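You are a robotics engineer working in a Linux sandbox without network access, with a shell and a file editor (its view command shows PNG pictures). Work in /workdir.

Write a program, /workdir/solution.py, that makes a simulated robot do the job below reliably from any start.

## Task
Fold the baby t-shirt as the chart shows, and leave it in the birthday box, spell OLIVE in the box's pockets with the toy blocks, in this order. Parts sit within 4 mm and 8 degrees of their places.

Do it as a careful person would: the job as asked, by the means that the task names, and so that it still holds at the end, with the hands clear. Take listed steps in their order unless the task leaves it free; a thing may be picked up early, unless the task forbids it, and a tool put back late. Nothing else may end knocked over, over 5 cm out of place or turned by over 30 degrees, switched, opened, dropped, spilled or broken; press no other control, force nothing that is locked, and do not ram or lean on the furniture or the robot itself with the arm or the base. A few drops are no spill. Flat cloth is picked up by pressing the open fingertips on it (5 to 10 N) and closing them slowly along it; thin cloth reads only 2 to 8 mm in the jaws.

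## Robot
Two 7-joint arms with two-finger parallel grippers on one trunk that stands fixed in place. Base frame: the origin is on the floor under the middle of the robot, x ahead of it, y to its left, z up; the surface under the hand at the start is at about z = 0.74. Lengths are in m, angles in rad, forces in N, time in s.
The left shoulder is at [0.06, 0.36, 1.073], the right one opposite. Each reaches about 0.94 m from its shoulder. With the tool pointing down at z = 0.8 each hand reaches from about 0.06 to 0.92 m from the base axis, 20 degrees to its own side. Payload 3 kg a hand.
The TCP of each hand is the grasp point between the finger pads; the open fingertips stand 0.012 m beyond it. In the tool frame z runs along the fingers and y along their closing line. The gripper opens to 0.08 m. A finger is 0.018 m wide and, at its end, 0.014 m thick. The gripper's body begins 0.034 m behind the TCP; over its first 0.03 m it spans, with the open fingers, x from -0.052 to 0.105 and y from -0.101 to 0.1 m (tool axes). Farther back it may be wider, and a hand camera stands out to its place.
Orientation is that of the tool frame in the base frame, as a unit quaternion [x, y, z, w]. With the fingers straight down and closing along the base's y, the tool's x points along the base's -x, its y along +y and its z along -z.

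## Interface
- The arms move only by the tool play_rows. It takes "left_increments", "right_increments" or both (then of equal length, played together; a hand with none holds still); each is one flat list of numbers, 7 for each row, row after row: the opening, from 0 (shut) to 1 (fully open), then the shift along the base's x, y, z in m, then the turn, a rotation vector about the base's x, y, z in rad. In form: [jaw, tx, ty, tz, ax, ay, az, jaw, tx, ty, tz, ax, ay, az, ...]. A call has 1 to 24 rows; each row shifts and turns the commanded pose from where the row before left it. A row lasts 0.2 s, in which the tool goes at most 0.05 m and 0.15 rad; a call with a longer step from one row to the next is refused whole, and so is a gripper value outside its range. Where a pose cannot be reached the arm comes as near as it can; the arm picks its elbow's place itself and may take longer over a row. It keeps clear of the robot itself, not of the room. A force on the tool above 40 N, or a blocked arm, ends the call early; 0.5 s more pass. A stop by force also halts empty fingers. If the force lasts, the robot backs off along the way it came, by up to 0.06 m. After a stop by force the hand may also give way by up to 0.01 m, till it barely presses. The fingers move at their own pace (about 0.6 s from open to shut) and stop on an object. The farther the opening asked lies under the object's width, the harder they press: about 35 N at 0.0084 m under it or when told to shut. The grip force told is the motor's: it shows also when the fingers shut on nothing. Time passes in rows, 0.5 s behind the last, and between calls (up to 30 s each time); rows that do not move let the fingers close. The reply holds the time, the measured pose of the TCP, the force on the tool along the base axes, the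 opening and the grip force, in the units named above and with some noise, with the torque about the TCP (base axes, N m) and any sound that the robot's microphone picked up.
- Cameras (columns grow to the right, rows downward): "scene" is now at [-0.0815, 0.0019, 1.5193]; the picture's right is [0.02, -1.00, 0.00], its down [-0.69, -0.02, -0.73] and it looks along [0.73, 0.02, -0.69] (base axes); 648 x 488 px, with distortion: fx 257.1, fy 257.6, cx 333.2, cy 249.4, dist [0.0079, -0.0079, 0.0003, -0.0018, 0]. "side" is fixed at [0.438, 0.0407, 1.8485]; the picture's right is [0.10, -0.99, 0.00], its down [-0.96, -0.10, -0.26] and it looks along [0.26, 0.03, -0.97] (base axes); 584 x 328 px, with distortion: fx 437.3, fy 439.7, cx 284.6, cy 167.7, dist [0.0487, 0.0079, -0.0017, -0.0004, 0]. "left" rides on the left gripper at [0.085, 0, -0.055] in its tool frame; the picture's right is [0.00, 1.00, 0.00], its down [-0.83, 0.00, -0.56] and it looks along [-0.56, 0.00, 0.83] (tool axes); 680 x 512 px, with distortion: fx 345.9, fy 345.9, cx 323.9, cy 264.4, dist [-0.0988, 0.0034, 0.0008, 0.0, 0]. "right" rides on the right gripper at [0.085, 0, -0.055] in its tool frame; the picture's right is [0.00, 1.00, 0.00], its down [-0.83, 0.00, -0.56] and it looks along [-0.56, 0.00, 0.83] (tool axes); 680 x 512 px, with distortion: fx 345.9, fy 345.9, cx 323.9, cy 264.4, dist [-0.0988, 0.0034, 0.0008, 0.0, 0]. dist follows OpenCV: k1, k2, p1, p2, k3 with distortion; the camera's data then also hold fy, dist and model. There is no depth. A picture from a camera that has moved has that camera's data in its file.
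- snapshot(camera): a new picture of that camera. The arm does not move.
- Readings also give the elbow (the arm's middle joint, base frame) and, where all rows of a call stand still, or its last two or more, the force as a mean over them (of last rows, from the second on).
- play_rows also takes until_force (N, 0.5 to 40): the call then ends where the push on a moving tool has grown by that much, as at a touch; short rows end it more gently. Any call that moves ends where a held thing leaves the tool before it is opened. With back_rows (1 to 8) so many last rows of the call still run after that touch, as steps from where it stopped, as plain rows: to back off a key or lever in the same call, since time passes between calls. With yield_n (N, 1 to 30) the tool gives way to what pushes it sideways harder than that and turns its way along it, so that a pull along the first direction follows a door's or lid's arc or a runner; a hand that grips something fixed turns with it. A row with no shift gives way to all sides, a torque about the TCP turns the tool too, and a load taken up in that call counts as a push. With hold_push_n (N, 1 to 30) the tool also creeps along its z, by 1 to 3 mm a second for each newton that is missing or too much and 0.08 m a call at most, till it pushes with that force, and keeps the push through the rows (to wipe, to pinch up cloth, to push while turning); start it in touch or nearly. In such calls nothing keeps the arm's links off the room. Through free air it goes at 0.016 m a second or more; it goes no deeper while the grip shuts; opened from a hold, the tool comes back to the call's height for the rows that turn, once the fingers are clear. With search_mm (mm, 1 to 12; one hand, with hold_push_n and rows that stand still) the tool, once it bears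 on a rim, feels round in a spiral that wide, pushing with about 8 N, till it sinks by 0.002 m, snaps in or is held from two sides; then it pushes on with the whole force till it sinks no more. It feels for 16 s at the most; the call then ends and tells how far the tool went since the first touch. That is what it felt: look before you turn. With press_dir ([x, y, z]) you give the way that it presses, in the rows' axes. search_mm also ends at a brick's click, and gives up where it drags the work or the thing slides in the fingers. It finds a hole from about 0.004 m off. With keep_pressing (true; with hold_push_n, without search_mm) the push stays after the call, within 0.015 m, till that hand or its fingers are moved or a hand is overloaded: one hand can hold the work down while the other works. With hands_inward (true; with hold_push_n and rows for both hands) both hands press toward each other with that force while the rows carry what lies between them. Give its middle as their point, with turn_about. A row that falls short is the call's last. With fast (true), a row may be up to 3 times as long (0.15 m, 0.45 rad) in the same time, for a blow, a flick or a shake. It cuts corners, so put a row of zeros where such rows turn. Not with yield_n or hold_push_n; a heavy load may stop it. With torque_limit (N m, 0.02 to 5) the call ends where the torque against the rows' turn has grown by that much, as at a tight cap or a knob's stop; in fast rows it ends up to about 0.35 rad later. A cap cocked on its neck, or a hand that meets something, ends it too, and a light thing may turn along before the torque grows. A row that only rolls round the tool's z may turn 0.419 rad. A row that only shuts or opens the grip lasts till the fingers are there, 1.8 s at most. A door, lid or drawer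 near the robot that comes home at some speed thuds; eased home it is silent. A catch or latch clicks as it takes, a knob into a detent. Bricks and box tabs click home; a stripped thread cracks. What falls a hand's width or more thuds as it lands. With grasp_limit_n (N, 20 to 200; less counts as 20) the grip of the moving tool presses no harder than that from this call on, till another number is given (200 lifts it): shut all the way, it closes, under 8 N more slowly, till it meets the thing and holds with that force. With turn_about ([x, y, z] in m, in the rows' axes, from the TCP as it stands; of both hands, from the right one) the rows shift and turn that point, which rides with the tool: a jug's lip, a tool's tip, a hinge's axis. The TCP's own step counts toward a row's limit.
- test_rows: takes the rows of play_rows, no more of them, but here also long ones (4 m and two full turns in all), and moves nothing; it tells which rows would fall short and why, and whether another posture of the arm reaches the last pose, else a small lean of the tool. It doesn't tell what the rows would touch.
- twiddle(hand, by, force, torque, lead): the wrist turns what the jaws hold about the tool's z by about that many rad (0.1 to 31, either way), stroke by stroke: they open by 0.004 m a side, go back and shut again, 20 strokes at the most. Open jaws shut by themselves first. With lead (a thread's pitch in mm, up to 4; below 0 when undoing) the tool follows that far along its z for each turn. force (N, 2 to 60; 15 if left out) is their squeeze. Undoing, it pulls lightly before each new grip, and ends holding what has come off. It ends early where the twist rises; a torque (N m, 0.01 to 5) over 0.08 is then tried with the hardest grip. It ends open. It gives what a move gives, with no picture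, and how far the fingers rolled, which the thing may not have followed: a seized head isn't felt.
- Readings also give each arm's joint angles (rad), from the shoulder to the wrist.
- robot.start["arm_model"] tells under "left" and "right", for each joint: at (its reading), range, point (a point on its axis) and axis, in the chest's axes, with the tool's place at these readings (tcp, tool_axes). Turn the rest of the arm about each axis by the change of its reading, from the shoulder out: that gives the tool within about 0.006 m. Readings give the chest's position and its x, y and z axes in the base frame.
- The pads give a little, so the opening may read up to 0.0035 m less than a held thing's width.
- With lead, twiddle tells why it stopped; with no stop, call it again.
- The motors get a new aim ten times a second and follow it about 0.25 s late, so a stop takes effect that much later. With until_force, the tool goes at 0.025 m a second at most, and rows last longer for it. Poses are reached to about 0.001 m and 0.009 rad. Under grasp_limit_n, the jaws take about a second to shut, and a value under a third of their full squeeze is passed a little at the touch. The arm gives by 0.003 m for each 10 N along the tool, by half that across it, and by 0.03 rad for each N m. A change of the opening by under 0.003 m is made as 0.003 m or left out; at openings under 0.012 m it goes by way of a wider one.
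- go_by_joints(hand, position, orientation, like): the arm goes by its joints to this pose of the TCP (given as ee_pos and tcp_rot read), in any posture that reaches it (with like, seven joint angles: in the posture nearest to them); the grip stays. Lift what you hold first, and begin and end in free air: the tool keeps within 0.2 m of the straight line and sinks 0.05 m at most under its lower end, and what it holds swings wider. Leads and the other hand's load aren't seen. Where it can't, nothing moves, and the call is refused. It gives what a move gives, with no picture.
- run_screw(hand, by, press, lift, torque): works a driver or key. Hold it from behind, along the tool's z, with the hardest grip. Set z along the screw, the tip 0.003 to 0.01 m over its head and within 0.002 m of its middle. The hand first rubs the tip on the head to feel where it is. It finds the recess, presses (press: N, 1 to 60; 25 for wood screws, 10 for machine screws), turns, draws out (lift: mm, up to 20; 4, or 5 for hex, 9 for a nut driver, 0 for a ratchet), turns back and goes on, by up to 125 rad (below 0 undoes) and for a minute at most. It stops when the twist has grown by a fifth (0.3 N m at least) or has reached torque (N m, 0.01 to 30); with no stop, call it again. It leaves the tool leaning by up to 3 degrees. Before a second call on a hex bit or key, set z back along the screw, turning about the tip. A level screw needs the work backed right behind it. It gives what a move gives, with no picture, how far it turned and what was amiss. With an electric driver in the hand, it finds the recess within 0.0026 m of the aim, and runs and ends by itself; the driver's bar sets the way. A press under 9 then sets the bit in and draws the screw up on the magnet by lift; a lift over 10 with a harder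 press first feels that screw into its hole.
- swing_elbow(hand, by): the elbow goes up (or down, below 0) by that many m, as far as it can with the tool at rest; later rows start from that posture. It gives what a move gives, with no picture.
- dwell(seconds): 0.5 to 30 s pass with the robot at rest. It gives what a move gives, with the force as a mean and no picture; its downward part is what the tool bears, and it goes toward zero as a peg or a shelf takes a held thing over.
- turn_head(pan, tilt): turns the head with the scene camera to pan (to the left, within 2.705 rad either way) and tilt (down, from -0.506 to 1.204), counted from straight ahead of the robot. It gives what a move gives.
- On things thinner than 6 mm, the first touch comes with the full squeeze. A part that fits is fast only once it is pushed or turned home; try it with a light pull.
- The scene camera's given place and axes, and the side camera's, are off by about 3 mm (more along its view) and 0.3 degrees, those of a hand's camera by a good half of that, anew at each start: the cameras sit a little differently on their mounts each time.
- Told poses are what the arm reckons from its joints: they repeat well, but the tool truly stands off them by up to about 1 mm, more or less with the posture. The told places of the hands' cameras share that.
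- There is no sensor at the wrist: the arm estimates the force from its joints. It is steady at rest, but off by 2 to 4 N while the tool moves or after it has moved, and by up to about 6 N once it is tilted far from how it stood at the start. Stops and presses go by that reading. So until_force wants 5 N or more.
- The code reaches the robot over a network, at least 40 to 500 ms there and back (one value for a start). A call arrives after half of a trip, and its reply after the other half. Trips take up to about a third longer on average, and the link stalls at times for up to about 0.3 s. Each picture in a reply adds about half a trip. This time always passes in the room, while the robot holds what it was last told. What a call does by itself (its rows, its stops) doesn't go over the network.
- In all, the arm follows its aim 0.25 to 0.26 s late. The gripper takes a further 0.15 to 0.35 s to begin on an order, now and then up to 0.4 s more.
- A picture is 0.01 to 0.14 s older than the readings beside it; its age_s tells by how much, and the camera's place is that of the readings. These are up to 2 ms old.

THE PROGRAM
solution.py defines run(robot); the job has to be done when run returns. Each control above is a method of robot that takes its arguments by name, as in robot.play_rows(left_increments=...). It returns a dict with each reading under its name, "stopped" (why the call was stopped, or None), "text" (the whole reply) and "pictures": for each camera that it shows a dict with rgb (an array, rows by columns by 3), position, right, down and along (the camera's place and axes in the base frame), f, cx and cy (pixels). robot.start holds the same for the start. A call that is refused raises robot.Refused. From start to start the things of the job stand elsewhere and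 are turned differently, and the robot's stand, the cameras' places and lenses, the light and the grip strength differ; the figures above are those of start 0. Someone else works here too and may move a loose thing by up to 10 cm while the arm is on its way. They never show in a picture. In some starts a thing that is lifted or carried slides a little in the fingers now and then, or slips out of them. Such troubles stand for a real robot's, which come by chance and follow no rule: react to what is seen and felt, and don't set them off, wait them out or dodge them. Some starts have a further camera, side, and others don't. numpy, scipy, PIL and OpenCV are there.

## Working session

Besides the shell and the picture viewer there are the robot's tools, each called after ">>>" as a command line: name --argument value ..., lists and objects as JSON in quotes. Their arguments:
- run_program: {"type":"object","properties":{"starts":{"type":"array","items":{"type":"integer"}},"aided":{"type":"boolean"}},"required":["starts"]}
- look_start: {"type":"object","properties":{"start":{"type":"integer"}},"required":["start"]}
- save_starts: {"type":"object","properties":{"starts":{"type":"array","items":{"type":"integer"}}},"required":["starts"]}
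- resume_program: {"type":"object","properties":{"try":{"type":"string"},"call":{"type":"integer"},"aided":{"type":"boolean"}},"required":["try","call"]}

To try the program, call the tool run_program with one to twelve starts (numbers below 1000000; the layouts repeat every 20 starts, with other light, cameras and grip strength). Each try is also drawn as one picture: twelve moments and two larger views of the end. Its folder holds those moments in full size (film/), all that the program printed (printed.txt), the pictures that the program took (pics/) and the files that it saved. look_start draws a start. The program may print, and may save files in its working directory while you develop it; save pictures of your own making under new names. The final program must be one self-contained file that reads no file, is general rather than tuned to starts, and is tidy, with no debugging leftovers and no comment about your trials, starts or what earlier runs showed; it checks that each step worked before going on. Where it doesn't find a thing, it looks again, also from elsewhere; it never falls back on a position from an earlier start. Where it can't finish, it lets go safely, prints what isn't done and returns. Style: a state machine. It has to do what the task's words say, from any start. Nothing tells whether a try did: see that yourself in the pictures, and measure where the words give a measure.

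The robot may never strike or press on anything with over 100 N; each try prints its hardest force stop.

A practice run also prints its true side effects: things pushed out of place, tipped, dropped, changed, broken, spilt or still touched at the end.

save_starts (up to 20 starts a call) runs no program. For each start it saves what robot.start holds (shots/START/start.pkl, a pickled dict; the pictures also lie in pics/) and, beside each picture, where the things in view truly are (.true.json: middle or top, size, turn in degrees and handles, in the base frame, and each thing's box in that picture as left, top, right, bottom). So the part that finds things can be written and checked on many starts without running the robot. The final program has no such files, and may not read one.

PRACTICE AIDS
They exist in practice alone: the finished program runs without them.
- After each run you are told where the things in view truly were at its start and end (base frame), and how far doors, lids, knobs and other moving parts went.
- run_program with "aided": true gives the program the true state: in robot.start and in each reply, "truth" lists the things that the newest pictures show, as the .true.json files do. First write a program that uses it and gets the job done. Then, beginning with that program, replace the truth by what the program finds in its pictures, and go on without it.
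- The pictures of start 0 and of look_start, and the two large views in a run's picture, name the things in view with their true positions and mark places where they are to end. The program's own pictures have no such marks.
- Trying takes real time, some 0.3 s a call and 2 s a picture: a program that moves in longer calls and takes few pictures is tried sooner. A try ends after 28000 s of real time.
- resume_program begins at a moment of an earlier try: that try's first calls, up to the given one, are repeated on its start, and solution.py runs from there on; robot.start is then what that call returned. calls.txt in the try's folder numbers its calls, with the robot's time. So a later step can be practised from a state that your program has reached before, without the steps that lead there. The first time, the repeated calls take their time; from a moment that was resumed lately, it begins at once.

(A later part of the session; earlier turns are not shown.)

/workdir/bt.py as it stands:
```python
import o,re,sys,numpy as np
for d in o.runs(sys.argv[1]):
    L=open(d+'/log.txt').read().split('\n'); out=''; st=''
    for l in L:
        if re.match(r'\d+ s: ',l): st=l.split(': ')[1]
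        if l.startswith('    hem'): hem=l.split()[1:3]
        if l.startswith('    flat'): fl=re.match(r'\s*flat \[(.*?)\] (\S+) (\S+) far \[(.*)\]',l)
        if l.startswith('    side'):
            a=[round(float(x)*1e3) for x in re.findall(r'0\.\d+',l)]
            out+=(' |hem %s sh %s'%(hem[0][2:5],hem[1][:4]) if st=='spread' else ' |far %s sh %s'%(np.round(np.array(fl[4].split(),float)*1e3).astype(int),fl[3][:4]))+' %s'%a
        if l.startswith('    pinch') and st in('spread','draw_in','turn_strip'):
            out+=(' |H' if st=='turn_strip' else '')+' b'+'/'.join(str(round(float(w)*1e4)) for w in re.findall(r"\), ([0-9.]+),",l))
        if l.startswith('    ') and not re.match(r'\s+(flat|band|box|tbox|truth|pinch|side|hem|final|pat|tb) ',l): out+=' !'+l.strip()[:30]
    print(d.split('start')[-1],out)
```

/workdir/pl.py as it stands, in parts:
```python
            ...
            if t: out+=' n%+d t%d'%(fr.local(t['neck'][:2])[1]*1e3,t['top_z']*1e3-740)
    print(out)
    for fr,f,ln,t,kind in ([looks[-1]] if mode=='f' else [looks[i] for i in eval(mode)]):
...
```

>>> run_program --starts '[8,9,10,11,12,13,14,15,16,17,18,19]' --aided true

```text
start 8: the program ran to its end; ended at 425 s after 163 calls; force stops 0; side effects: none; picture: runs/033_start8/film.png
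truly, at the start (base frame, m): birthday box top [0.69, -0.3, 0.744], turned -90.0 degrees; baby t-shirt middle [0.769, 0.097, 0.761], its own corners (two of the hem, then the upper outer ends) [[0.739, 0.002, 0.742], [0.781, 0.033, 0.762], [0.884, 0.055, 0.743], [0.702, 0.171, 0.741]], the middle of its top edge [0.86, 0.099, 0.748], 27% lying open; red toy block middle [0.715, 0.296, 0.756], turned -51.0 degrees; orange toy block middle [0.708, 0.357, 0.756], turned -93.0 degrees; green toy block middle [0.867, 0.342, 0.756], turned -102.0 degrees; blue toy block middle [0.857, 0.442, 0.756], turned -43.0 degrees; purple toy block middle [0.79, 0.461, 0.756], turned -96.0 degrees; birthday box middle [0.725, -0.3, 0.757], turned -90.0 degrees
truly, at the end (base frame, m): birthday box top [0.69, -0.3, 0.744], turned -90.0 degrees; baby t-shirt middle [0.69, -0.308, 0.756], its own corners (two of the hem, then the upper outer ends) [[0.671, -0.228, 0.754], [0.72, -0.225, 0.754], [0.658, -0.312, 0.753], [0.745, -0.297, 0.757]], the middle of its top edge [0.69, -0.215, 0.747], 28% lying open; red toy block middle [0.715, 0.296, 0.756], turned -51.0 degrees; orange toy block middle [0.708, 0.357, 0.756], turned -93.0 degrees; green toy block middle [0.867, 0.342, 0.756], turned -102.0 degrees; blue toy block middle [0.857, 0.442, 0.756], turned -43.0 degrees; purple toy block middle [0.79, 0.461, 0.756], turned -96.0 degrees; birthday box middle [0.725, -0.3, 0.757], turned -90.0 degrees

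start 9: the program ran to its end; ended at 418 s after 177 calls; force stops 0; side effects: none; picture: runs/033_start9/film.png
truly, at the start (base frame, m): birthday box top [0.69, -0.5, 0.744], turned -90.0 degrees; baby t-shirt middle [0.769, -0.103, 0.761], its own corners (two of the hem, then the upper outer ends) [[0.739, -0.198, 0.742], [0.78, -0.167, 0.762], [0.884, -0.145, 0.743], [0.702, -0.029, 0.741]], the middle of its top edge [0.86, -0.101, 0.748], 27% lying open; red toy block middle [0.75, 0.15, 0.756], turned -89.0 degrees; orange toy block middle [0.593, 0.129, 0.756], turned -155.0 degrees; green toy block middle [0.827, 0.268, 0.756], turned -83.0 degrees; blue toy block middle [0.693, 0.092, 0.756], turned -37.0 degrees; purple toy block middle [0.675, 0.244, 0.756], turned -118.0 degrees
truly, at the end (base frame, m): birthday box top [0.69, -0.5, 0.744], turned -90.0 degrees; baby t-shirt middle [0.694, -0.511, 0.757], its own corners (two of the hem, then the upper outer ends) [[0.69, -0.436, 0.755], [0.718, -0.441, 0.757], [0.657, -0.516, 0.753], [0.734, -0.495, 0.761]], the middle of its top edge [0.702, -0.421, 0.746], 27% lying open; red toy block middle [0.75, 0.15, 0.756], turned -89.0 degrees; orange toy block middle [0.593, 0.129, 0.756], turned -155.0 degrees; green toy block middle [0.827, 0.268, 0.756], turned -83.0 degrees; blue toy block middle [0.693, 0.092, 0.756], turned -37.0 degrees; purple toy block middle [0.675, 0.244, 0.756], turned -118.0 degrees; birthday box middle [0.725, -0.5, 0.757], turned -90.0 degrees

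start 10: the program ran to its end; ended at 267 s after 109 calls; force stops 0; side effects: none; picture: runs/033_start10/film.png
truly, at the start (base frame, m): birthday box top [0.69, -0.3, 0.744], turned -90.0 degrees; baby t-shirt middle [0.769, 0.098, 0.761], its own corners (two of the hem, then the upper outer ends) [[0.739, 0.003, 0.742], [0.78, 0.033, 0.762], [0.884, 0.055, 0.743], [0.702, 0.172, 0.741]], the middle of its top edge [0.86, 0.1, 0.748], 27% lying open; red toy block middle [0.785, 0.329, 0.756], turned -59.0 degrees; orange toy block middle [0.661, 0.353, 0.756], turned -101.0 degrees; green toy block middle [0.944, 0.369, 0.756], turned -50.0 degrees; blue toy block middle [0.599, 0.433, 0.756], turned -4.0 degrees; purple toy block middle [0.725, 0.413, 0.756], turned -114.0 degrees
truly, at the end (base frame, m): birthday box top [0.69, -0.3, 0.744], turned -90.0 degrees; baby t-shirt middle [0.689, -0.309, 0.756], its own corners (two of the hem, then the upper outer ends) [[0.659, -0.234, 0.76], [0.705, -0.223, 0.753], [0.649, -0.298, 0.754], [0.717, -0.307, 0.759]], the middle of its top edge [0.69, -0.217, 0.751], 28% lying open; red toy block middle [0.785, 0.329, 0.756], turned -59.0 degrees; orange toy block middle [0.661, 0.353, 0.756], turned -101.0 degrees; green toy block middle [0.944, 0.369, 0.756], turned -50.0 degrees; blue toy block middle [0.599, 0.433, 0.756], turned -4.0 degrees; purple toy block middle [0.725, 0.413, 0.756], turned -114.0 degrees; birthday box middle [0.725, -0.3, 0.757], turned -90.0 degrees

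start 11: the program ran to its end; ended at 265 s after 109 calls; force stops 0; side effects: none; picture: runs/033_start11/film.png
truly, at the start (base frame, m): birthday box top [0.69, -0.3, 0.744], turned -90.0 degrees; baby t-shirt middle [0.769, 0.097, 0.761], its own corners (two of the hem, then the upper outer ends) [[0.739, 0.002, 0.742], [0.781, 0.033, 0.762], [0.884, 0.055, 0.743], [0.702, 0.171, 0.741]], the middle of its top edge [0.86, 0.099, 0.748], 27% lying open; red toy block middle [0.737, 0.351, 0.756], turned -97.0 degrees; orange toy block middle [0.587, 0.418, 0.756], turned -150.0 degrees; green toy block middle [0.819, 0.34, 0.756], turned -93.0 degrees; blue toy block middle [0.851, 0.45, 0.756], turned -69.0 degrees; purple toy block middle [0.686, 0.291, 0.756], turned -140.0 degrees; birthday box middle [0.725, -0.3, 0.757], turned -90.0 degrees
truly, at the end (base frame, m): birthday box top [0.69, -0.3, 0.744], turned -90.0 degrees; baby t-shirt middle [0.691, -0.307, 0.756], its own corners (two of the hem, then the upper outer ends) [[0.687, -0.221, 0.749], [0.727, -0.233, 0.751], [0.639, -0.3, 0.755], [0.702, -0.311, 0.758]], the middle of its top edge [0.685, -0.215, 0.749], 27% lying open; red toy block middle [0.737, 0.351, 0.756], turned -97.0 degrees; orange toy block middle [0.587, 0.418, 0.756], turned -150.0 degrees; green toy block middle [0.819, 0.34, 0.756], turned -93.0 degrees; blue toy block middle [0.851, 0.45, 0.756], turned -69.0 degrees; purple toy block middle [0.686, 0.291, 0.756], turned -140.0 degrees; birthday box middle [0.725, -0.3, 0.757], turned -90.0 degrees

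start 12: the program ran to its end; ended at 196 s after 86 calls; force stops 2, the hardest at 68 N; side effects: none; picture: runs/033_start12/film.png
truly, at the start (base frame, m): birthday box top [0.69, -0.3, 0.744], turned -90.0 degrees; baby t-shirt middle [0.769, 0.097, 0.761], its own corners (two of the hem, then the upper outer ends) [[0.739, 0.002, 0.742], [0.781, 0.033, 0.762], [0.884, 0.055, 0.743], [0.702, 0.171, 0.741]], the middle of its top edge [0.86, 0.099, 0.748], 27% lying open; red toy block middle [0.807, 0.37, 0.756], turned -69.0 degrees; orange toy block middle [0.592, 0.398, 0.756], turned -114.0 degrees; green toy block middle [0.919, 0.441, 0.756], turned -86.0 degrees; blue toy block middle [0.714, 0.345, 0.756], turned -47.0 degrees; purple toy block middle [0.803, 0.288, 0.756], turned -76.0 degrees; birthday box middle [0.725, -0.3, 0.757], turned -90.0 degrees
truly, at the end (base frame, m): birthday box top [0.69, -0.3, 0.744], turned -90.0 degrees; baby t-shirt middle [0.592, -0.057, 0.739], its own corners (two of the hem, then the upper outer ends) [[0.803, -0.072, 0.752], [0.574, -0.055, 0.742], [0.516, -0.042, 0.628], [0.54, -0.025, 0.768]], the middle of its top edge [0.487, -0.124, 0.713], 30% lying open; red toy block middle [0.807, 0.37, 0.756], turned -69.0 degrees; orange toy block middle [0.592, 0.398, 0.756], turned -114.0 degrees; green toy block middle [0.919, 0.441, 0.756], turned -86.0 degrees; blue toy block middle [0.714, 0.345, 0.756], turned -47.0 degrees; purple toy block middle [0.803, 0.288, 0.756], turned -76.0 degrees; birthday box middle [0.725, -0.3, 0.757], turned -90.0 degrees

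start 13: the program ran to its end; ended at 220 s after 102 calls; force stops 0; side effects: none; picture: runs/033_start13/film.png
truly, at the start (base frame, m): birthday box top [0.69, -0.3, 0.744], turned -90.0 degrees; baby t-shirt middle [0.769, 0.098, 0.761], its own corners (two of the hem, then the upper outer ends) [[0.739, 0.003, 0.742], [0.78, 0.033, 0.762], [0.884, 0.055, 0.743], [0.702, 0.172, 0.741]], the middle of its top edge [0.86, 0.1, 0.748], 27% lying open; red toy block middle [0.89, 0.35, 0.756], turned -94.0 degrees; orange toy block middle [0.586, 0.448, 0.756], turned -112.0 degrees; green toy block middle [0.813, 0.473, 0.756], turned -34.0 degrees; blue toy block middle [0.794, 0.352, 0.756], turned -23.0 degrees; purple toy block middle [0.638, 0.319, 0.756], turned -67.0 degrees
truly, at the end (base frame, m): birthday box top [0.69, -0.3, 0.744], turned -90.0 degrees; baby t-shirt middle [0.69, -0.305, 0.756], its own corners (two of the hem, then the upper outer ends) [[0.662, -0.227, 0.75], [0.714, -0.222, 0.753], [0.645, -0.301, 0.755], [0.713, -0.294, 0.756]], the middle of its top edge [0.691, -0.213, 0.746], 28% lying open; red toy block middle [0.89, 0.35, 0.756], turned -94.0 degrees; orange toy block middle [0.586, 0.448, 0.756], turned -112.0 degrees; green toy block middle [0.813, 0.473, 0.756], turned -34.0 degrees; blue toy block middle [0.794, 0.352, 0.756], turned -23.0 degrees; purple toy block middle [0.638, 0.319, 0.756], turned -67.0 degrees; birthday box middle [0.725, -0.3, 0.757], turned -90.0 degrees

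start 14: the program ran to its end; ended at 225 s after 97 calls; force stops 0; side effects: none; picture: runs/033_start14/film.png
truly, at the start (base frame, m): birthday box top [0.69, -0.3, 0.744], turned -90.0 degrees; baby t-shirt middle [0.769, 0.097, 0.761], its own corners (two of the hem, then the upper outer ends) [[0.739, 0.002, 0.742], [0.781, 0.033, 0.762], [0.884, 0.055, 0.743], [0.702, 0.171, 0.741]], the middle of its top edge [0.86, 0.099, 0.748], 27% lying open; red toy block middle [0.847, 0.317, 0.756], turned -80.0 degrees; orange toy block middle [0.6, 0.423, 0.756], turned -100.0 degrees; green toy block middle [0.943, 0.39, 0.756], turned -99.0 degrees; blue toy block middle [0.792, 0.352, 0.756], turned -72.0 degrees; purple toy block middle [0.713, 0.449, 0.756], turned -136.0 degrees; birthday box middle [0.725, -0.3, 0.757], turned -90.0 degrees
truly, at the end (base frame, m): birthday box top [0.69, -0.3, 0.744], turned -90.0 degrees; baby t-shirt middle [0.693, -0.314, 0.755], its own corners (two of the hem, then the upper outer ends) [[0.684, -0.224, 0.752], [0.719, -0.234, 0.757], [0.648, -0.321, 0.753], [0.745, -0.3, 0.758]], the middle of its top edge [0.692, -0.222, 0.756], 27% lying open; red toy block middle [0.847, 0.317, 0.756], turned -80.0 degrees; orange toy block middle [0.6, 0.423, 0.756], turned -100.0 degrees; green toy block middle [0.943, 0.39, 0.756], turned -99.0 degrees; blue toy block middle [0.792, 0.352, 0.756], turned -72.0 degrees; purple toy block middle [0.713, 0.449, 0.756], turned -136.0 degrees; birthday box middle [0.725, -0.3, 0.757], turned -90.0 degrees

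start 15: the program ran to its end; ended at 275 s after 116 calls; force stops 0; side effects: none; picture: runs/033_start15/film.png
truly, at the start (base frame, m): birthday box top [0.69, -0.3, 0.744], turned -90.0 degrees; baby t-shirt middle [0.769, 0.097, 0.761], its own corners (two of the hem, then the upper outer ends) [[0.739, 0.002, 0.742], [0.781, 0.033, 0.762], [0.884, 0.055, 0.743], [0.702, 0.171, 0.741]], the middle of its top edge [0.86, 0.099, 0.748], 27% lying open; red toy block middle [0.84, 0.305, 0.756], turned -45.0 degrees; orange toy block middle [0.59, 0.45, 0.756], turned -92.0 degrees; green toy block middle [0.906, 0.368, 0.756], turned -52.0 degrees; blue toy block middle [0.686, 0.297, 0.756], turned -66.0 degrees; purple toy block middle [0.738, 0.444, 0.756], turned -100.0 degrees
truly, at the end (base frame, m): birthday box top [0.69, -0.3, 0.744], turned -90.0 degrees; baby t-shirt middle [0.696, -0.314, 0.757], its own corners (two of the hem, then the upper outer ends) [[0.699, -0.226, 0.747], [0.74, -0.239, 0.754], [0.658, -0.307, 0.758], [0.722, -0.318, 0.764]], the middle of its top edge [0.694, -0.223, 0.75], 28% lying open; red toy block middle [0.84, 0.305, 0.756], turned -45.0 degrees; orange toy block middle [0.59, 0.45, 0.756], turned -92.0 degrees; green toy block middle [0.906, 0.368, 0.756], turned -52.0 degrees; blue toy block middle [0.686, 0.297, 0.756], turned -66.0 degrees; purple toy block middle [0.738, 0.444, 0.756], turned -100.0 degrees; birthday box middle [0.725, -0.3, 0.757], turned -90.0 degrees

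start 16: the program ran to its end; ended at 408 s after 180 calls; force stops 0; side effects: none; picture: runs/033_start16/film.png
truly, at the start (base frame, m): birthday box top [0.69, -0.3, 0.744], turned -90.0 degrees; baby t-shirt middle [0.769, 0.098, 0.761], its own corners (two of the hem, then the upper outer ends) [[0.739, 0.003, 0.742], [0.78, 0.033, 0.762], [0.884, 0.055, 0.743], [0.702, 0.172, 0.741]], the middle of its top edge [0.86, 0.1, 0.748], 27% lying open; red toy block middle [0.746, 0.296, 0.756], turned -58.0 degrees; orange toy block middle [0.57, 0.31, 0.756], turned -121.0 degrees; green toy block middle [0.828, 0.392, 0.756], turned -59.0 degrees; blue toy block middle [0.761, 0.48, 0.756], turned -51.0 degrees; purple toy block middle [0.672, 0.362, 0.756], turned -140.0 degrees; birthday box middle [0.725, -0.3, 0.757], turned -90.0 degrees
truly, at the end (base frame, m): birthday box top [0.69, -0.3, 0.744], turned -90.0 degrees; baby t-shirt middle [0.69, -0.31, 0.756], its own corners (two of the hem, then the upper outer ends) [[0.664, -0.235, 0.759], [0.706, -0.231, 0.756], [0.66, -0.321, 0.754], [0.726, -0.31, 0.757]], the middle of its top edge [0.685, -0.218, 0.747], 29% lying open; red toy block middle [0.746, 0.296, 0.756], turned -58.0 degrees; orange toy block middle [0.57, 0.31, 0.756], turned -121.0 degrees; green toy block middle [0.828, 0.392, 0.756], turned -59.0 degrees; blue toy block middle [0.761, 0.48, 0.756], turned -51.0 degrees; purple toy block middle [0.672, 0.362, 0.756], turned -140.0 degrees; birthday box middle [0.725, -0.3, 0.757], turned -90.0 degrees

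start 17: the program ran to its end; ended at 231 s after 108 calls; force stops 0; side effects: none; picture: runs/033_start17/film.png
truly, at the start (base frame, m): birthday box top [0.69, -0.3, 0.744], turned -90.0 degrees; baby t-shirt middle [0.769, 0.098, 0.761], its own corners (two of the hem, then the upper outer ends) [[0.739, 0.003, 0.742], [0.78, 0.033, 0.762], [0.884, 0.055, 0.743], [0.702, 0.172, 0.741]], the middle of its top edge [0.86, 0.1, 0.748], 27% lying open; red toy block middle [0.736, 0.36, 0.756], turned -87.0 degrees; orange toy block middle [0.591, 0.4, 0.756], turned -131.0 degrees; green toy block middle [0.861, 0.382, 0.756], turned -83.0 degrees; blue toy block middle [0.765, 0.474, 0.756], turned -43.0 degrees; purple toy block middle [0.673, 0.341, 0.756], turned -102.0 degrees
truly, at the end (base frame, m): birthday box top [0.69, -0.3, 0.744], turned -90.0 degrees; baby t-shirt middle [0.695, -0.316, 0.756], its own corners (two of the hem, then the upper outer ends) [[0.694, -0.233, 0.759], [0.725, -0.231, 0.754], [0.666, -0.316, 0.753], [0.743, -0.304, 0.759]], the middle of its top edge [0.696, -0.229, 0.762], 27% lying open; red toy block middle [0.736, 0.36, 0.756], turned -87.0 degrees; orange toy block middle [0.591, 0.4, 0.756], turned -131.0 degrees; green toy block middle [0.861, 0.382, 0.756], turned -83.0 degrees; blue toy block middle [0.765, 0.474, 0.756], turned -43.0 degrees; purple toy block middle [0.673, 0.341, 0.756], turned -102.0 degrees; birthday box middle [0.725, -0.3, 0.757], turned -90.0 degrees

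start 18: the program ran to its end; ended at 222 s after 103 calls; force stops 0; side effects: none; picture: runs/033_start18/film.png
truly, at the start (base frame, m): birthday box top [0.69, -0.3, 0.744], turned -90.0 degrees; baby t-shirt middle [0.769, 0.097, 0.761], its own corners (two of the hem, then the upper outer ends) [[0.739, 0.002, 0.742], [0.781, 0.033, 0.762], [0.884, 0.055, 0.743], [0.702, 0.171, 0.741]], the middle of its top edge [0.86, 0.099, 0.748], 27% lying open; red toy block middle [0.805, 0.309, 0.756], turned -81.0 degrees; orange toy block middle [0.735, 0.358, 0.756], turned -121.0 degrees; green toy block middle [0.866, 0.415, 0.756], turned -95.0 degrees; blue toy block middle [0.637, 0.357, 0.756], turned -6.0 degrees; purple toy block middle [0.776, 0.416, 0.756], turned -77.0 degrees; birthday box middle [0.725, -0.3, 0.757], turned -90.0 degrees
truly, at the end (base frame, m): birthday box top [0.69, -0.3, 0.744], turned -90.0 degrees; baby t-shirt middle [0.683, -0.312, 0.757], its own corners (two of the hem, then the upper outer ends) [[0.658, -0.245, 0.757], [0.698, -0.235, 0.75], [0.647, -0.312, 0.76], [0.705, -0.296, 0.757]], the middle of its top edge [0.677, -0.217, 0.746], 28% lying open; red toy block middle [0.805, 0.309, 0.756], turned -81.0 degrees; orange toy block middle [0.735, 0.358, 0.756], turned -121.0 degrees; green toy block middle [0.866, 0.415, 0.756], turned -95.0 degrees; blue toy block middle [0.637, 0.357, 0.756], turned -6.0 degrees; purple toy block middle [0.776, 0.416, 0.756], turned -77.0 degrees; birthday box middle [0.725, -0.3, 0.757], turned -90.0 degrees

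start 19: the program ran to its end; ended at 400 s after 150 calls; force stops 0; side effects: none; picture: runs/033_start19/film.png
truly, at the start (base frame, m): birthday box top [0.69, -0.3, 0.744], turned -90.0 degrees; baby t-shirt middle [0.769, 0.097, 0.761], its own corners (two of the hem, then the upper outer ends) [[0.739, 0.002, 0.742], [0.781, 0.033, 0.762], [0.884, 0.055, 0.743], [0.702, 0.171, 0.741]], the middle of its top edge [0.86, 0.099, 0.748], 27% lying open; red toy block middle [0.704, 0.292, 0.756], turned -53.0 degrees; orange toy block middle [0.563, 0.425, 0.756], turned -131.0 degrees; green toy block middle [0.84, 0.346, 0.756], turned -81.0 degrees; blue toy block middle [0.866, 0.417, 0.756], turned -20.0 degrees; purple toy block middle [0.77, 0.412, 0.756], turned -68.0 degrees; birthday box middle [0.725, -0.3, 0.757], turned -90.0 degrees
truly, at the end (base frame, m): birthday box top [0.69, -0.3, 0.744], turned -90.0 degrees; baby t-shirt middle [0.692, -0.319, 0.757], its own corners (two of the hem, then the upper outer ends) [[0.683, -0.243, 0.757], [0.721, -0.244, 0.755], [0.654, -0.319, 0.756], [0.725, -0.316, 0.757]], the middle of its top edge [0.683, -0.224, 0.749], 27% lying open; red toy block middle [0.704, 0.292, 0.756], turned -53.0 degrees; orange toy block middle [0.563, 0.425, 0.756], turned -131.0 degrees; green toy block middle [0.84, 0.346, 0.756], turned -81.0 degrees; blue toy block middle [0.866, 0.417, 0.756], turned -20.0 degrees; purple toy block middle [0.77, 0.412, 0.756], turned -68.0 degrees; birthday box middle [0.725, -0.3, 0.757], turned -90.0 degrees
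```

```bash
cd /workdir; python3 pl.py 033; python3 bt.py 033 | cut -c1-700; grep -h "tuck" runs/033*/log.txt | wc -l
```

```text
8 1
   | L349 W155/152/138 n-9 t35 | L351 W153/149/137 n-8 t32 | L352 W153/149/136 n-8 t32 | L346 W153/149/136 n-6 t31 | L165 W148/150/153 n-4 t34 | L167 W147/149/152 n-1 t31 b37 | L179 W150/151/143 B152 n+0 t44 p26 p24 | L182 W150/151/143 B152 n+0 t32
9 0
   | L342 W138/138/129 n+8 t28 | L342 W146/143/133 n+6 t35 | L341 W146/143/133 n+6 t35 | L345 W147/143/134 n+3 t37 | L163 W143/139/146 n+6 t40 | L165 W145/147/148 n+12 t37 b32 | L178 W150/151/142 B151 n-7 t47 p27 p28 | L181 W150/150/139 B150 n-7 t35 | L181 W149/149/139 B151 n-6 t35 | L180 W148/149/139 B149 n-6 t35
10 0
   | L347 W148/145/132 n-3 t27 | L347 W148/145/132 n-4 t27 | L344 W146/144/132 n-2 t27 | L163 W149/149/146 n+0 t37 | L168 W149/147/144 n+6 t34 b32 | L180 W158/151/140 B158 n-12 t41 p25 p24 | L182 W159/151/140 B159 n-11 t34 | L182 W158/150/139 B158 n-12 t34 | L182 W157/150/139 B157 n-11 t34
11 0
   | L348 W147/145/131 n+0 t34 | L347 W148/145/131 n+0 t34 | L343 W148/145/133 n+0 t32 | L180 W151/153/145 n-1 t37 | L180 W153/155/147 n+0 t33 b35 | L180 W154/147/141 B154 n+5 t40 p28 p29 | L180 W154/148/140 B155 n+6 t34 | L181 W151/148/141 B152 n+3 t34 | L182 W147/147/140 B148 n+2 t34
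12 1
  
8  |hem 242 sh 1.00 [190, 120, 78, 68] b19/22 |far [75 73 71 70 65 67] sh 0.98 [195, 116, 89, 75] b22/22 !neck [ 0.1723 -0.0079] !Folding anew: the strip is not |hem 253 sh 1.00 [190, 120, 78, 68] b19/22 |far [73 72 71 71 69 68] sh 0.98 [197, 121, 90, 74] b19/22 !neck [ 0.1743 -0.0076] |H b22/26 !neck [0.0923 0.0018] [ 0.6842 
9  |hem 245 sh 1.00 [186, 118, 78, 68] b18/21 |far [78 77 74 73 72 68] sh 0.96 [196, 117, 85, 74] b21/28 !neck [0.1729 0.0056] !Folding anew: the strip is not |hem 248 sh 0.98 [186, 114, 78, 68] b21/24 |far [80 78 74 70 67 68] sh 0.98 [197, 121, 84, 74] b18/24 !neck [0.1708 0.0038] |H b21/24 !neck [ 0.0912 -0.0054] [ 0.691 !tuck 1 0.0787 0.0946 0.6000 !neck [ 0.0915 -0.0046] [ 0.691 !tuck 1 0.0780 0.0989 0.6000 !neck [ 0.0912 -0.004 ] [ 0.691
10  |hem 250 sh 1.00 [192, 120, 78, 68] b20/24 |far [77 74 69 67 65 62] sh 0.96 [195, 120, 88, 80] b25/22 !neck [ 0.1726 -0.0038] |H b29/28 !neck [ 0.0904 -0.0111] [ 0.689 !tuck 1 0.0887 0.1057 0.1000 !neck [ 0.0877 -0.0018] [ 0.688 !tuck 1 0.0802 0.1011 0.2793 !neck [ 0.0905 -0.0107] [ 0.688
11  |hem 247 sh 1.00 [187, 120, 78, 68] b22/19 |far [77 75 73 72 72 71] sh 0.96 [199, 117, 87, 72] b24/24 !neck [ 0.173  -0.0007] |H b27/30 !neck [0.0918 0.0065] [ 0.6834  !tuck -1 0.0840 0.1068 0.1000 !neck [0.092  0.0059] [ 0.6831  !tuck -1 0.0815 0.1002 0.2005 !neck [0.0926 0.0035] [ 0.6835 
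12  !STOP 59 stopped in row 9 (left !stopped in row 9 (left hand):  !STOP 67 stopped in row 13 (rig !stopped in row 13 (right hand) !STOP 74 stopped in row 8 (left !stopped in row 8 (left hand):  !a pinch missed the cloth !a pinch missed the cloth !job.run(job.open_heap) !~~~~~~~^^^^^^^^^^^^^^^ !raise Trouble(f"too many tries
13  |hem 246 sh 1.00 [189, 118, 78, 68] b20/24 |far [75 76 74 72 70 71] sh 0.98 [196, 118, 86, 71] b21/20 !neck [ 0.1736 -0.0013] |H b27/26 !neck [ 0.093  -0.0025] [ 0.688 !tuck 1 0.0787 0.1084 0.1000 !neck [ 0.0931 -0.0006] [ 0.688
14  |hem 251 sh 1.00 [190, 123, 78, 68] b19/19 |far [76 75 72 71 67 64] sh 0.93 [198, 120, 87, 78] b23/23 !neck [ 0.1727 -0.0017] |H b27/30 !neck [ 0.0911 -0.0003] [ 0.685
15  |hem 242 sh 1.00 [191, 119, 78, 68] b19/22 |far [72 71 68 66 64 60] sh 0.93 [199, 119, 91, 83] b19/24 !neck [ 0.1725 -0.0081] |H b18/21 !neck [0.0902 0.0083] [ 0.683   !tuck -1 0.0835 0.0725 0.6000 !neck [0.0901 0.0069] [ 0.6826  !tuck -1 0.0830 0.0740 0.6000 !neck [0.0899 0.0074] [ 0.6825 
16  !a pinch missed the cloth |hem 239 sh 0.99 [193, 120, 78, 68] b21/21 |far [71 72 69 66 65 62] sh 0.96 [193, 116, 90, 80] b24/24 !neck [ 0.174  -0.0092] !Folding anew: the strip is not |hem 245 sh 1.00 [192, 118, 78, 68] b18/32 |far [75 74 71 70 64 60] sh 0.99 [192, 118, 88, 82] b21/21 !neck [ 0.1734 -0.0043] |H b24/28 !neck [ 0.094 -0.   ] [ 0.6854  !tuck 1 0.0790 0.0630 0.6000 !neck [0.0941 0.    ] [ 0.6857  !tuck 1 0.0792 0.0596 0.6000 !neck [ 0.0944 -0.0004] [ 0.685
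17  |hem 256 sh 0.99 [188, 123, 78, 68] b18/23 |far [78 77 73 72 66 61] sh 0.92 [200, 122, 85, 81] b16/21 !neck [ 0.17   -0.0019] |H b23/22 !neck [0.0885 0.0032] [ 0.687 - !tuck -1 0.0803 0.0641 0.6000 !neck [0.0883 0.0016] [ 0.6861  !tuck -1 0.0788 0.0629 0.6000 !neck [0.0887 0.0017] [ 0.6869 
18  |hem 233 sh 0.96 [190, 118, 78, 68] b20/21 |far [77 76 72 71 65 62] sh 0.93 [196, 113, 86, 81] b23/22 !neck [0.1742 0.0003] |H b18/16 !neck [ 0.0927 -0.0044] [ 0.679 !tuck 1 0.0787 0.0808 0.6000 !neck [ 0.0931 -0.0028] [ 0.679
19  |hem 242 sh 0.95 [191, 118, 78, 68] b18/21 |far [76 72 67 74 76 71] sh 0.94 [195, 117, 90, 71] b18/21 !neck [ 0.17  -0.012] !Folding anew: the collar is no |hem 247 sh 1.00 [191, 120, 78, 68] b21/24 |far [69 68 67 67 65 62] sh 0.95 [198, 120, 94, 80] b21/24 !neck [ 0.1718 -0.0111] |H b18/18 !neck [0.0912 0.0098] [ 0.6798  !tuck -1 0.0808 0.0817 0.6000 !neck [0.0916 0.0084] [ 0.68   
15Traceback (most recent call last):
  File "/workdir/pl.py", line 23, in <module>
    for fr,f,ln,t,kind in ([looks[-1]] if mode=='f' else [looks[i] for i in eval(mode)]):
                            ~~~~~^^^^
IndexError: list index out of range
```

View /workdir/v/a.png

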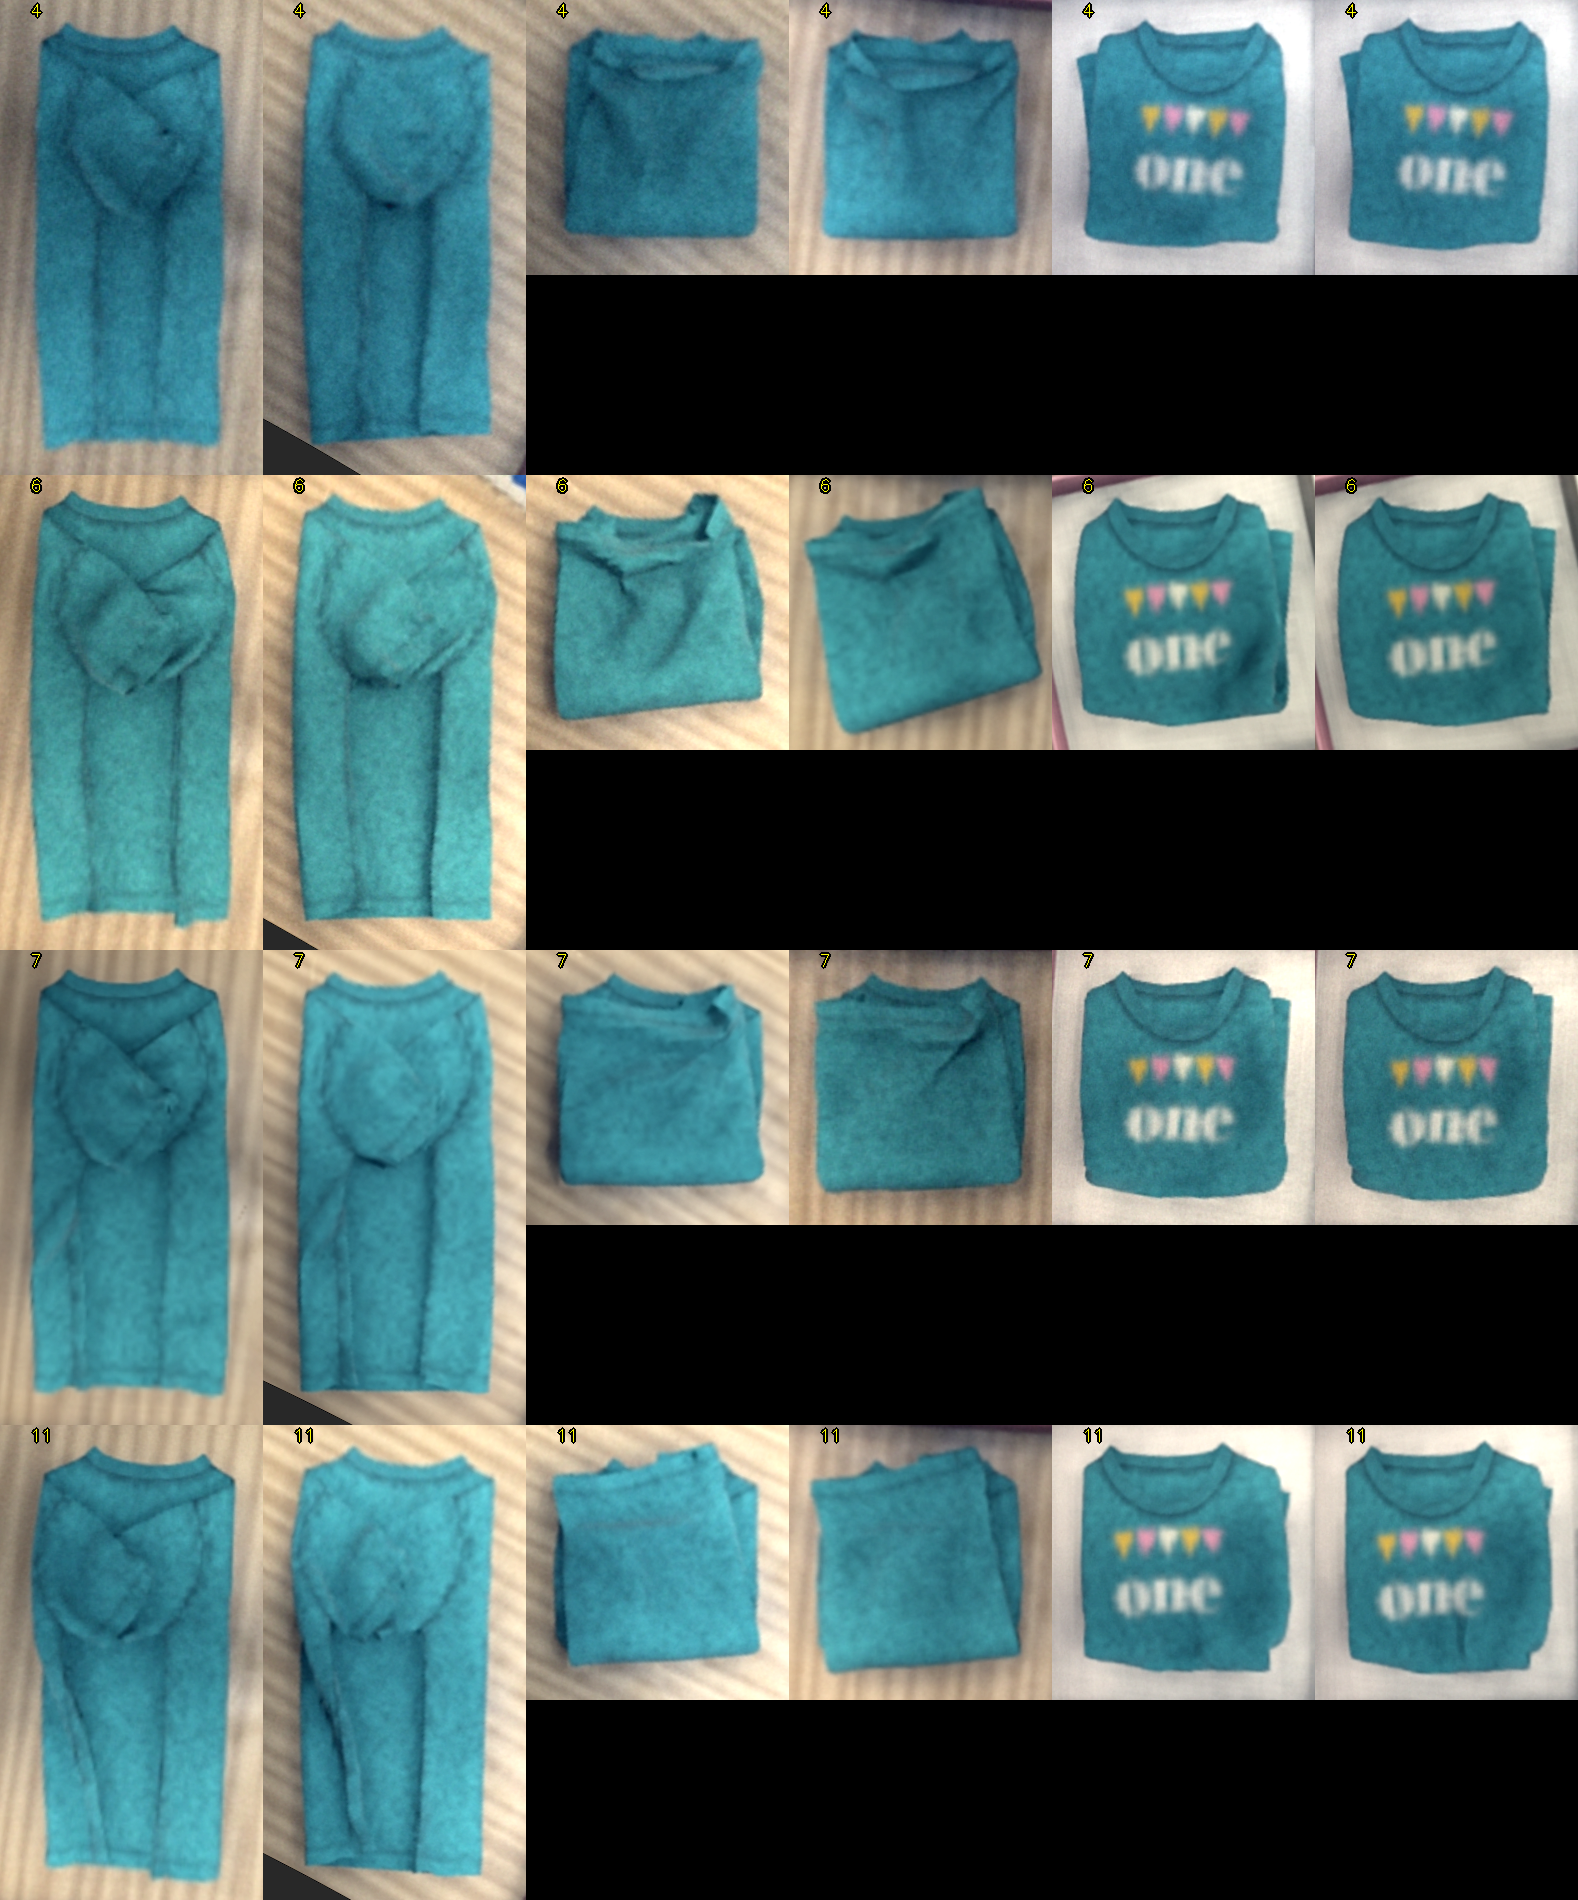

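```bash
cd /workdir && sed -i 's/    print(out)$/    print(out)\n    if not looks: continue/' pl.py && python3 pl.py 033 | tail -14 | cut -c1-330; grep -v "truth\|tbox" runs/033_start12/log.txt | cut -c1-210 | head -48
```

```text
13 0
   | L346 W146/146/137 n-2 t31 | L346 W146/146/137 n-2 t31 | L342 W147/145/141 n-5 t34 | L169 W143/148/152 n+0 t35 | L169 W143/147/152 n+6 t33 b31 | L180 W151/149/147 B152 n-3 t40 p28 p28 | L182 W151/149/146 B152 n-3 t33 | L183 W147/149/145 B149 n-1 t33
14 0
   | L347 W150/150/135 n-1 t31 | L347 W150/150/135 n-1 t31 | L345 W149/148/138 n-1 t29 | L173 W148/148/148 n-2 t45 | L174 W151/150/154 n+2 t45 b46 | L178 W145/147/145 B147 n-2 t51 p28 p27 | L179 W147/149/146 B150 n-1 t38
15 0
   | L348 W152/150/130 n-7 t39 | L348 W152/150/131 n-7 t39 | L345 W153/150/132 n-8 t39 | L174 W153/151/152 n-7 t47 | L170 W151/152/153 n+1 t41 | L170 W149/152/153 n+1 t40 b36 | L176 W153/156/148 B156 n+5 t48 p26 p24 | L179 W153/156/148 B157 n+6 t35 | L179 W152/155/148 B156 n+4 t37 | L179 W152/155/147 B156 n+5 t37
16 1
   | L350 W149/148/132 n-9 t30 | L348 W152/152/134 n-4 t26 | L349 W151/152/135 n-5 t26 | L343 W152/153/139 n-2 t26 | L166 W145/149/153 n-5 t36 | L166 W146/151/154 n+0 t33 b32 | L180 W154/152/152 B157 n-2 t42 p26 p24 | L184 W154/153/149 B157 n-1 t34 | L184 W153/153/150 B157 n+0 t34 | L185 W153/153/150 B157 n-1 t34
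17 0
   | L345 W157/154/134 n-2 t38 | L346 W157/154/134 n-2 t38 | L343 W158/154/136 n+0 t38 | L164 W154/155/156 n+0 t45 | L164 W154/156/156 n+0 t42 b39 | L170 W156/158/153 B158 n+1 t45 p27 p24 | L174 W157/158/148 B158 n+1 t35 | L174 W154/156/150 B157 n+0 t36 | L174 W155/157/149 B157 n+0 t36
18 0
   | L348 W146/145/138 n-1 t27 | L349 W146/145/138 n+0 t27 | L344 W145/145/137 n+1 t26 | L168 W142/147/151 n-1 t40 | L170 W141/144/146 n+5 t36 b34 | L185 W149/148/145 B150 n-5 t44 p27 p24 | L186 W149/148/142 B150 n-5 t35 | L186 W148/148/141 B149 n-4 t35
19 0
   | L348 W153/151/136 n-11 t27 | L350 W149/149/130 n-10 t29 | L350 W149/149/130 n-10 t29 | L347 W150/147/131 n-9 t28 | L165 W153/153/150 n-14 t41 | L165 W153/154/150 n-10 t40 b54 | L178 W144/148/143 B148 n+8 t51 p28 p26 | L181 W144/147/138 B147 n+9 t39 | L181 W143/147/139 B147 n+7 t39
exp 12 1
0 s: open_heap
    pinch {'left': (array([  0.6965,   0.1583,   0.7569, -90.0813,   0.2505,  10.1393]), 0.0016, 33.0), 'right': (array([  0.7386,   0.0058,   0.7582,  90.0813,   0.3316, -10.0585]), 0.0043, 6.9)}
35 s: spread
    flat [0.6295 0.1991] 101.6018 0.5371 far [0.1529 0.1961 0.1364 0.1275 0.1143 0.102 ]
    hem 0.1868 0.5371 False
46 s: turn_shirt
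    flat [0.7276 0.1968] 95.4472 0.5730 far [0.151  0.2012 0.1341 0.1263 0.1136 0.1069]
    pinch {'left': (array([  0.5336,   0.0696,   0.7555, -89.6758,  -0.2429,  -0.0817]), 0.002, 33.0), 'right': (array([ 0.665 , -0.1226,  0.7579, 90.1621,  0.0812, -0.0809]), 0.0027, 33.0)}
64 s: spread
    flat [0.659  0.2064] 91.2985 0.5107 far [0.1328 0.1837 0.1597 0.1286 0.1222 0.0648]
    hem 0.2254 0.5107 True
73 s: turn_shirt
    flat [0.7239 0.2001] 96.5409 0.5401 far [0.1388 0.1986 0.1664 0.1278 0.1238 0.1007]
    pinch {'left': (array([  0.537 ,   0.0685,   0.7552, -89.6758,  -0.3242,  -0.0009]), 0.0016, 32.6), 'right': (array([ 0.6598, -0.1325,  0.7556, 90.1621,  0.1621,  0.0002]), 0.0023, 33.0)}
91 s: spread
    flat [0.6407 0.2293] 96.2752 0.9211 far [0.1524 0.197  0.1331 0.1276 0.124  0.1215]
    hem 0.2414 0.9211 False
103 s: turn_shirt
    flat [0.7328 0.2288] 92.3007 0.8212 far [0.1531 0.2034 0.1734 0.1274 0.1249 0.1214]
    pinch {'left': (array([  0.5356,   0.1143,   0.7556, -89.919 ,  -0.0808,  -0.243 ]), 0.002, 32.2), 'right': (array([ 0.6258, -0.0938,  0.7559, 90.1621,  0.2428,  0.2435]), 0.0023, 33.4)}
120 s: spread
    flat [0.6372 0.2319] 97.8451 1.0000 far [0.1519 0.1995 0.133  0.1282 0.1272 0.1229]
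    hem 0.2430 1.0000 True
129 s: turn_shirt
    flat [0.7417 0.236 ] 88.0484 0.9708 far [0.1542 0.1997 0.1324 0.1291 0.1244 0.1223]
    pinch {'left': (array([  0.535 ,   0.1418,   0.7558, -89.8379,  -0.1623,   0.1619]), 0.0016, 32.5), 'right': (array([ 0.613 , -0.0973,  0.7569, 89.8379, -0.0812, -0.0809]), 0.0023, 33.3)}
    STOP 59 stopped in row 9 (left hand): the held thing left the tool; the commanded pose is now the measured one
    stopped in row 9 (left hand): the held thing left the tool; the commanded pose is now the measured one
149 s: turn_shirt
    flat [0.1623 0.1332] 101.5637 0.0000 far [-0.     -0.     -0.      0.3745  0.4846  0.5981]
    STOP 67 stopped in row 13 (right hand): the force on the tool passed its limit at 51 N (the readings are from after th
    stopped in row 13 (right hand): the force on the tool passed its limit at 51 N (the readings are from after the stop); the commanded pose is now the measured one
165 s: turn_shirt
    flat [0.4787 0.0939] 22.9600 0.0000 far [ 0.2136 -0.     -0.     -0.     -0.     -0.    ]
    STOP 74 stopped in row 8 (left hand): the force on the tool passed its limit at 68 N (the readings are from after the 
    stopped in row 8 (left hand): the force on the tool passed its limit at 68 N (the readings are from after the stop); the commanded pose is now the measured one
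177 s: turn_shirt
    flat [0.6099 0.0001] -6.9363 0.0365 far [ 0.1307  0.1262 -0.     -0.     -0.     -0.    ]
    pinch {'left': (array([  0.5171,  -0.007 ,   0.7759, -90.081 ,   0.2438,   1.2145]), 0.0, 25.4), 'right': (array([ 0.5024, -0.1098,  0.7741, 89.8379,  0.1609, -0.8106]), 0.0, 24.1)}
    a pinch missed the cloth
188 s: turn_shirt
    flat [ 0.7184 -0.0328] -15.8705 0.0938 far [ 0.0892  0.1211  0.1312  0.134  -0.     -0.    ]
    pinch {'left': (array([  0.5146,  -0.0064,   0.7778, -90.1621,   0.326 ,   1.2961]), 0.0, 25.8), 'right': (array([ 0.5014, -0.1096,  0.7739, 89.6758, -0.0023, -0.8104]), 0.0, 25.7)}
    a pinch missed the cloth
ack (most recent call last):
  File "solution.py", line 1546, in run
    job.run(job.open_heap)
```

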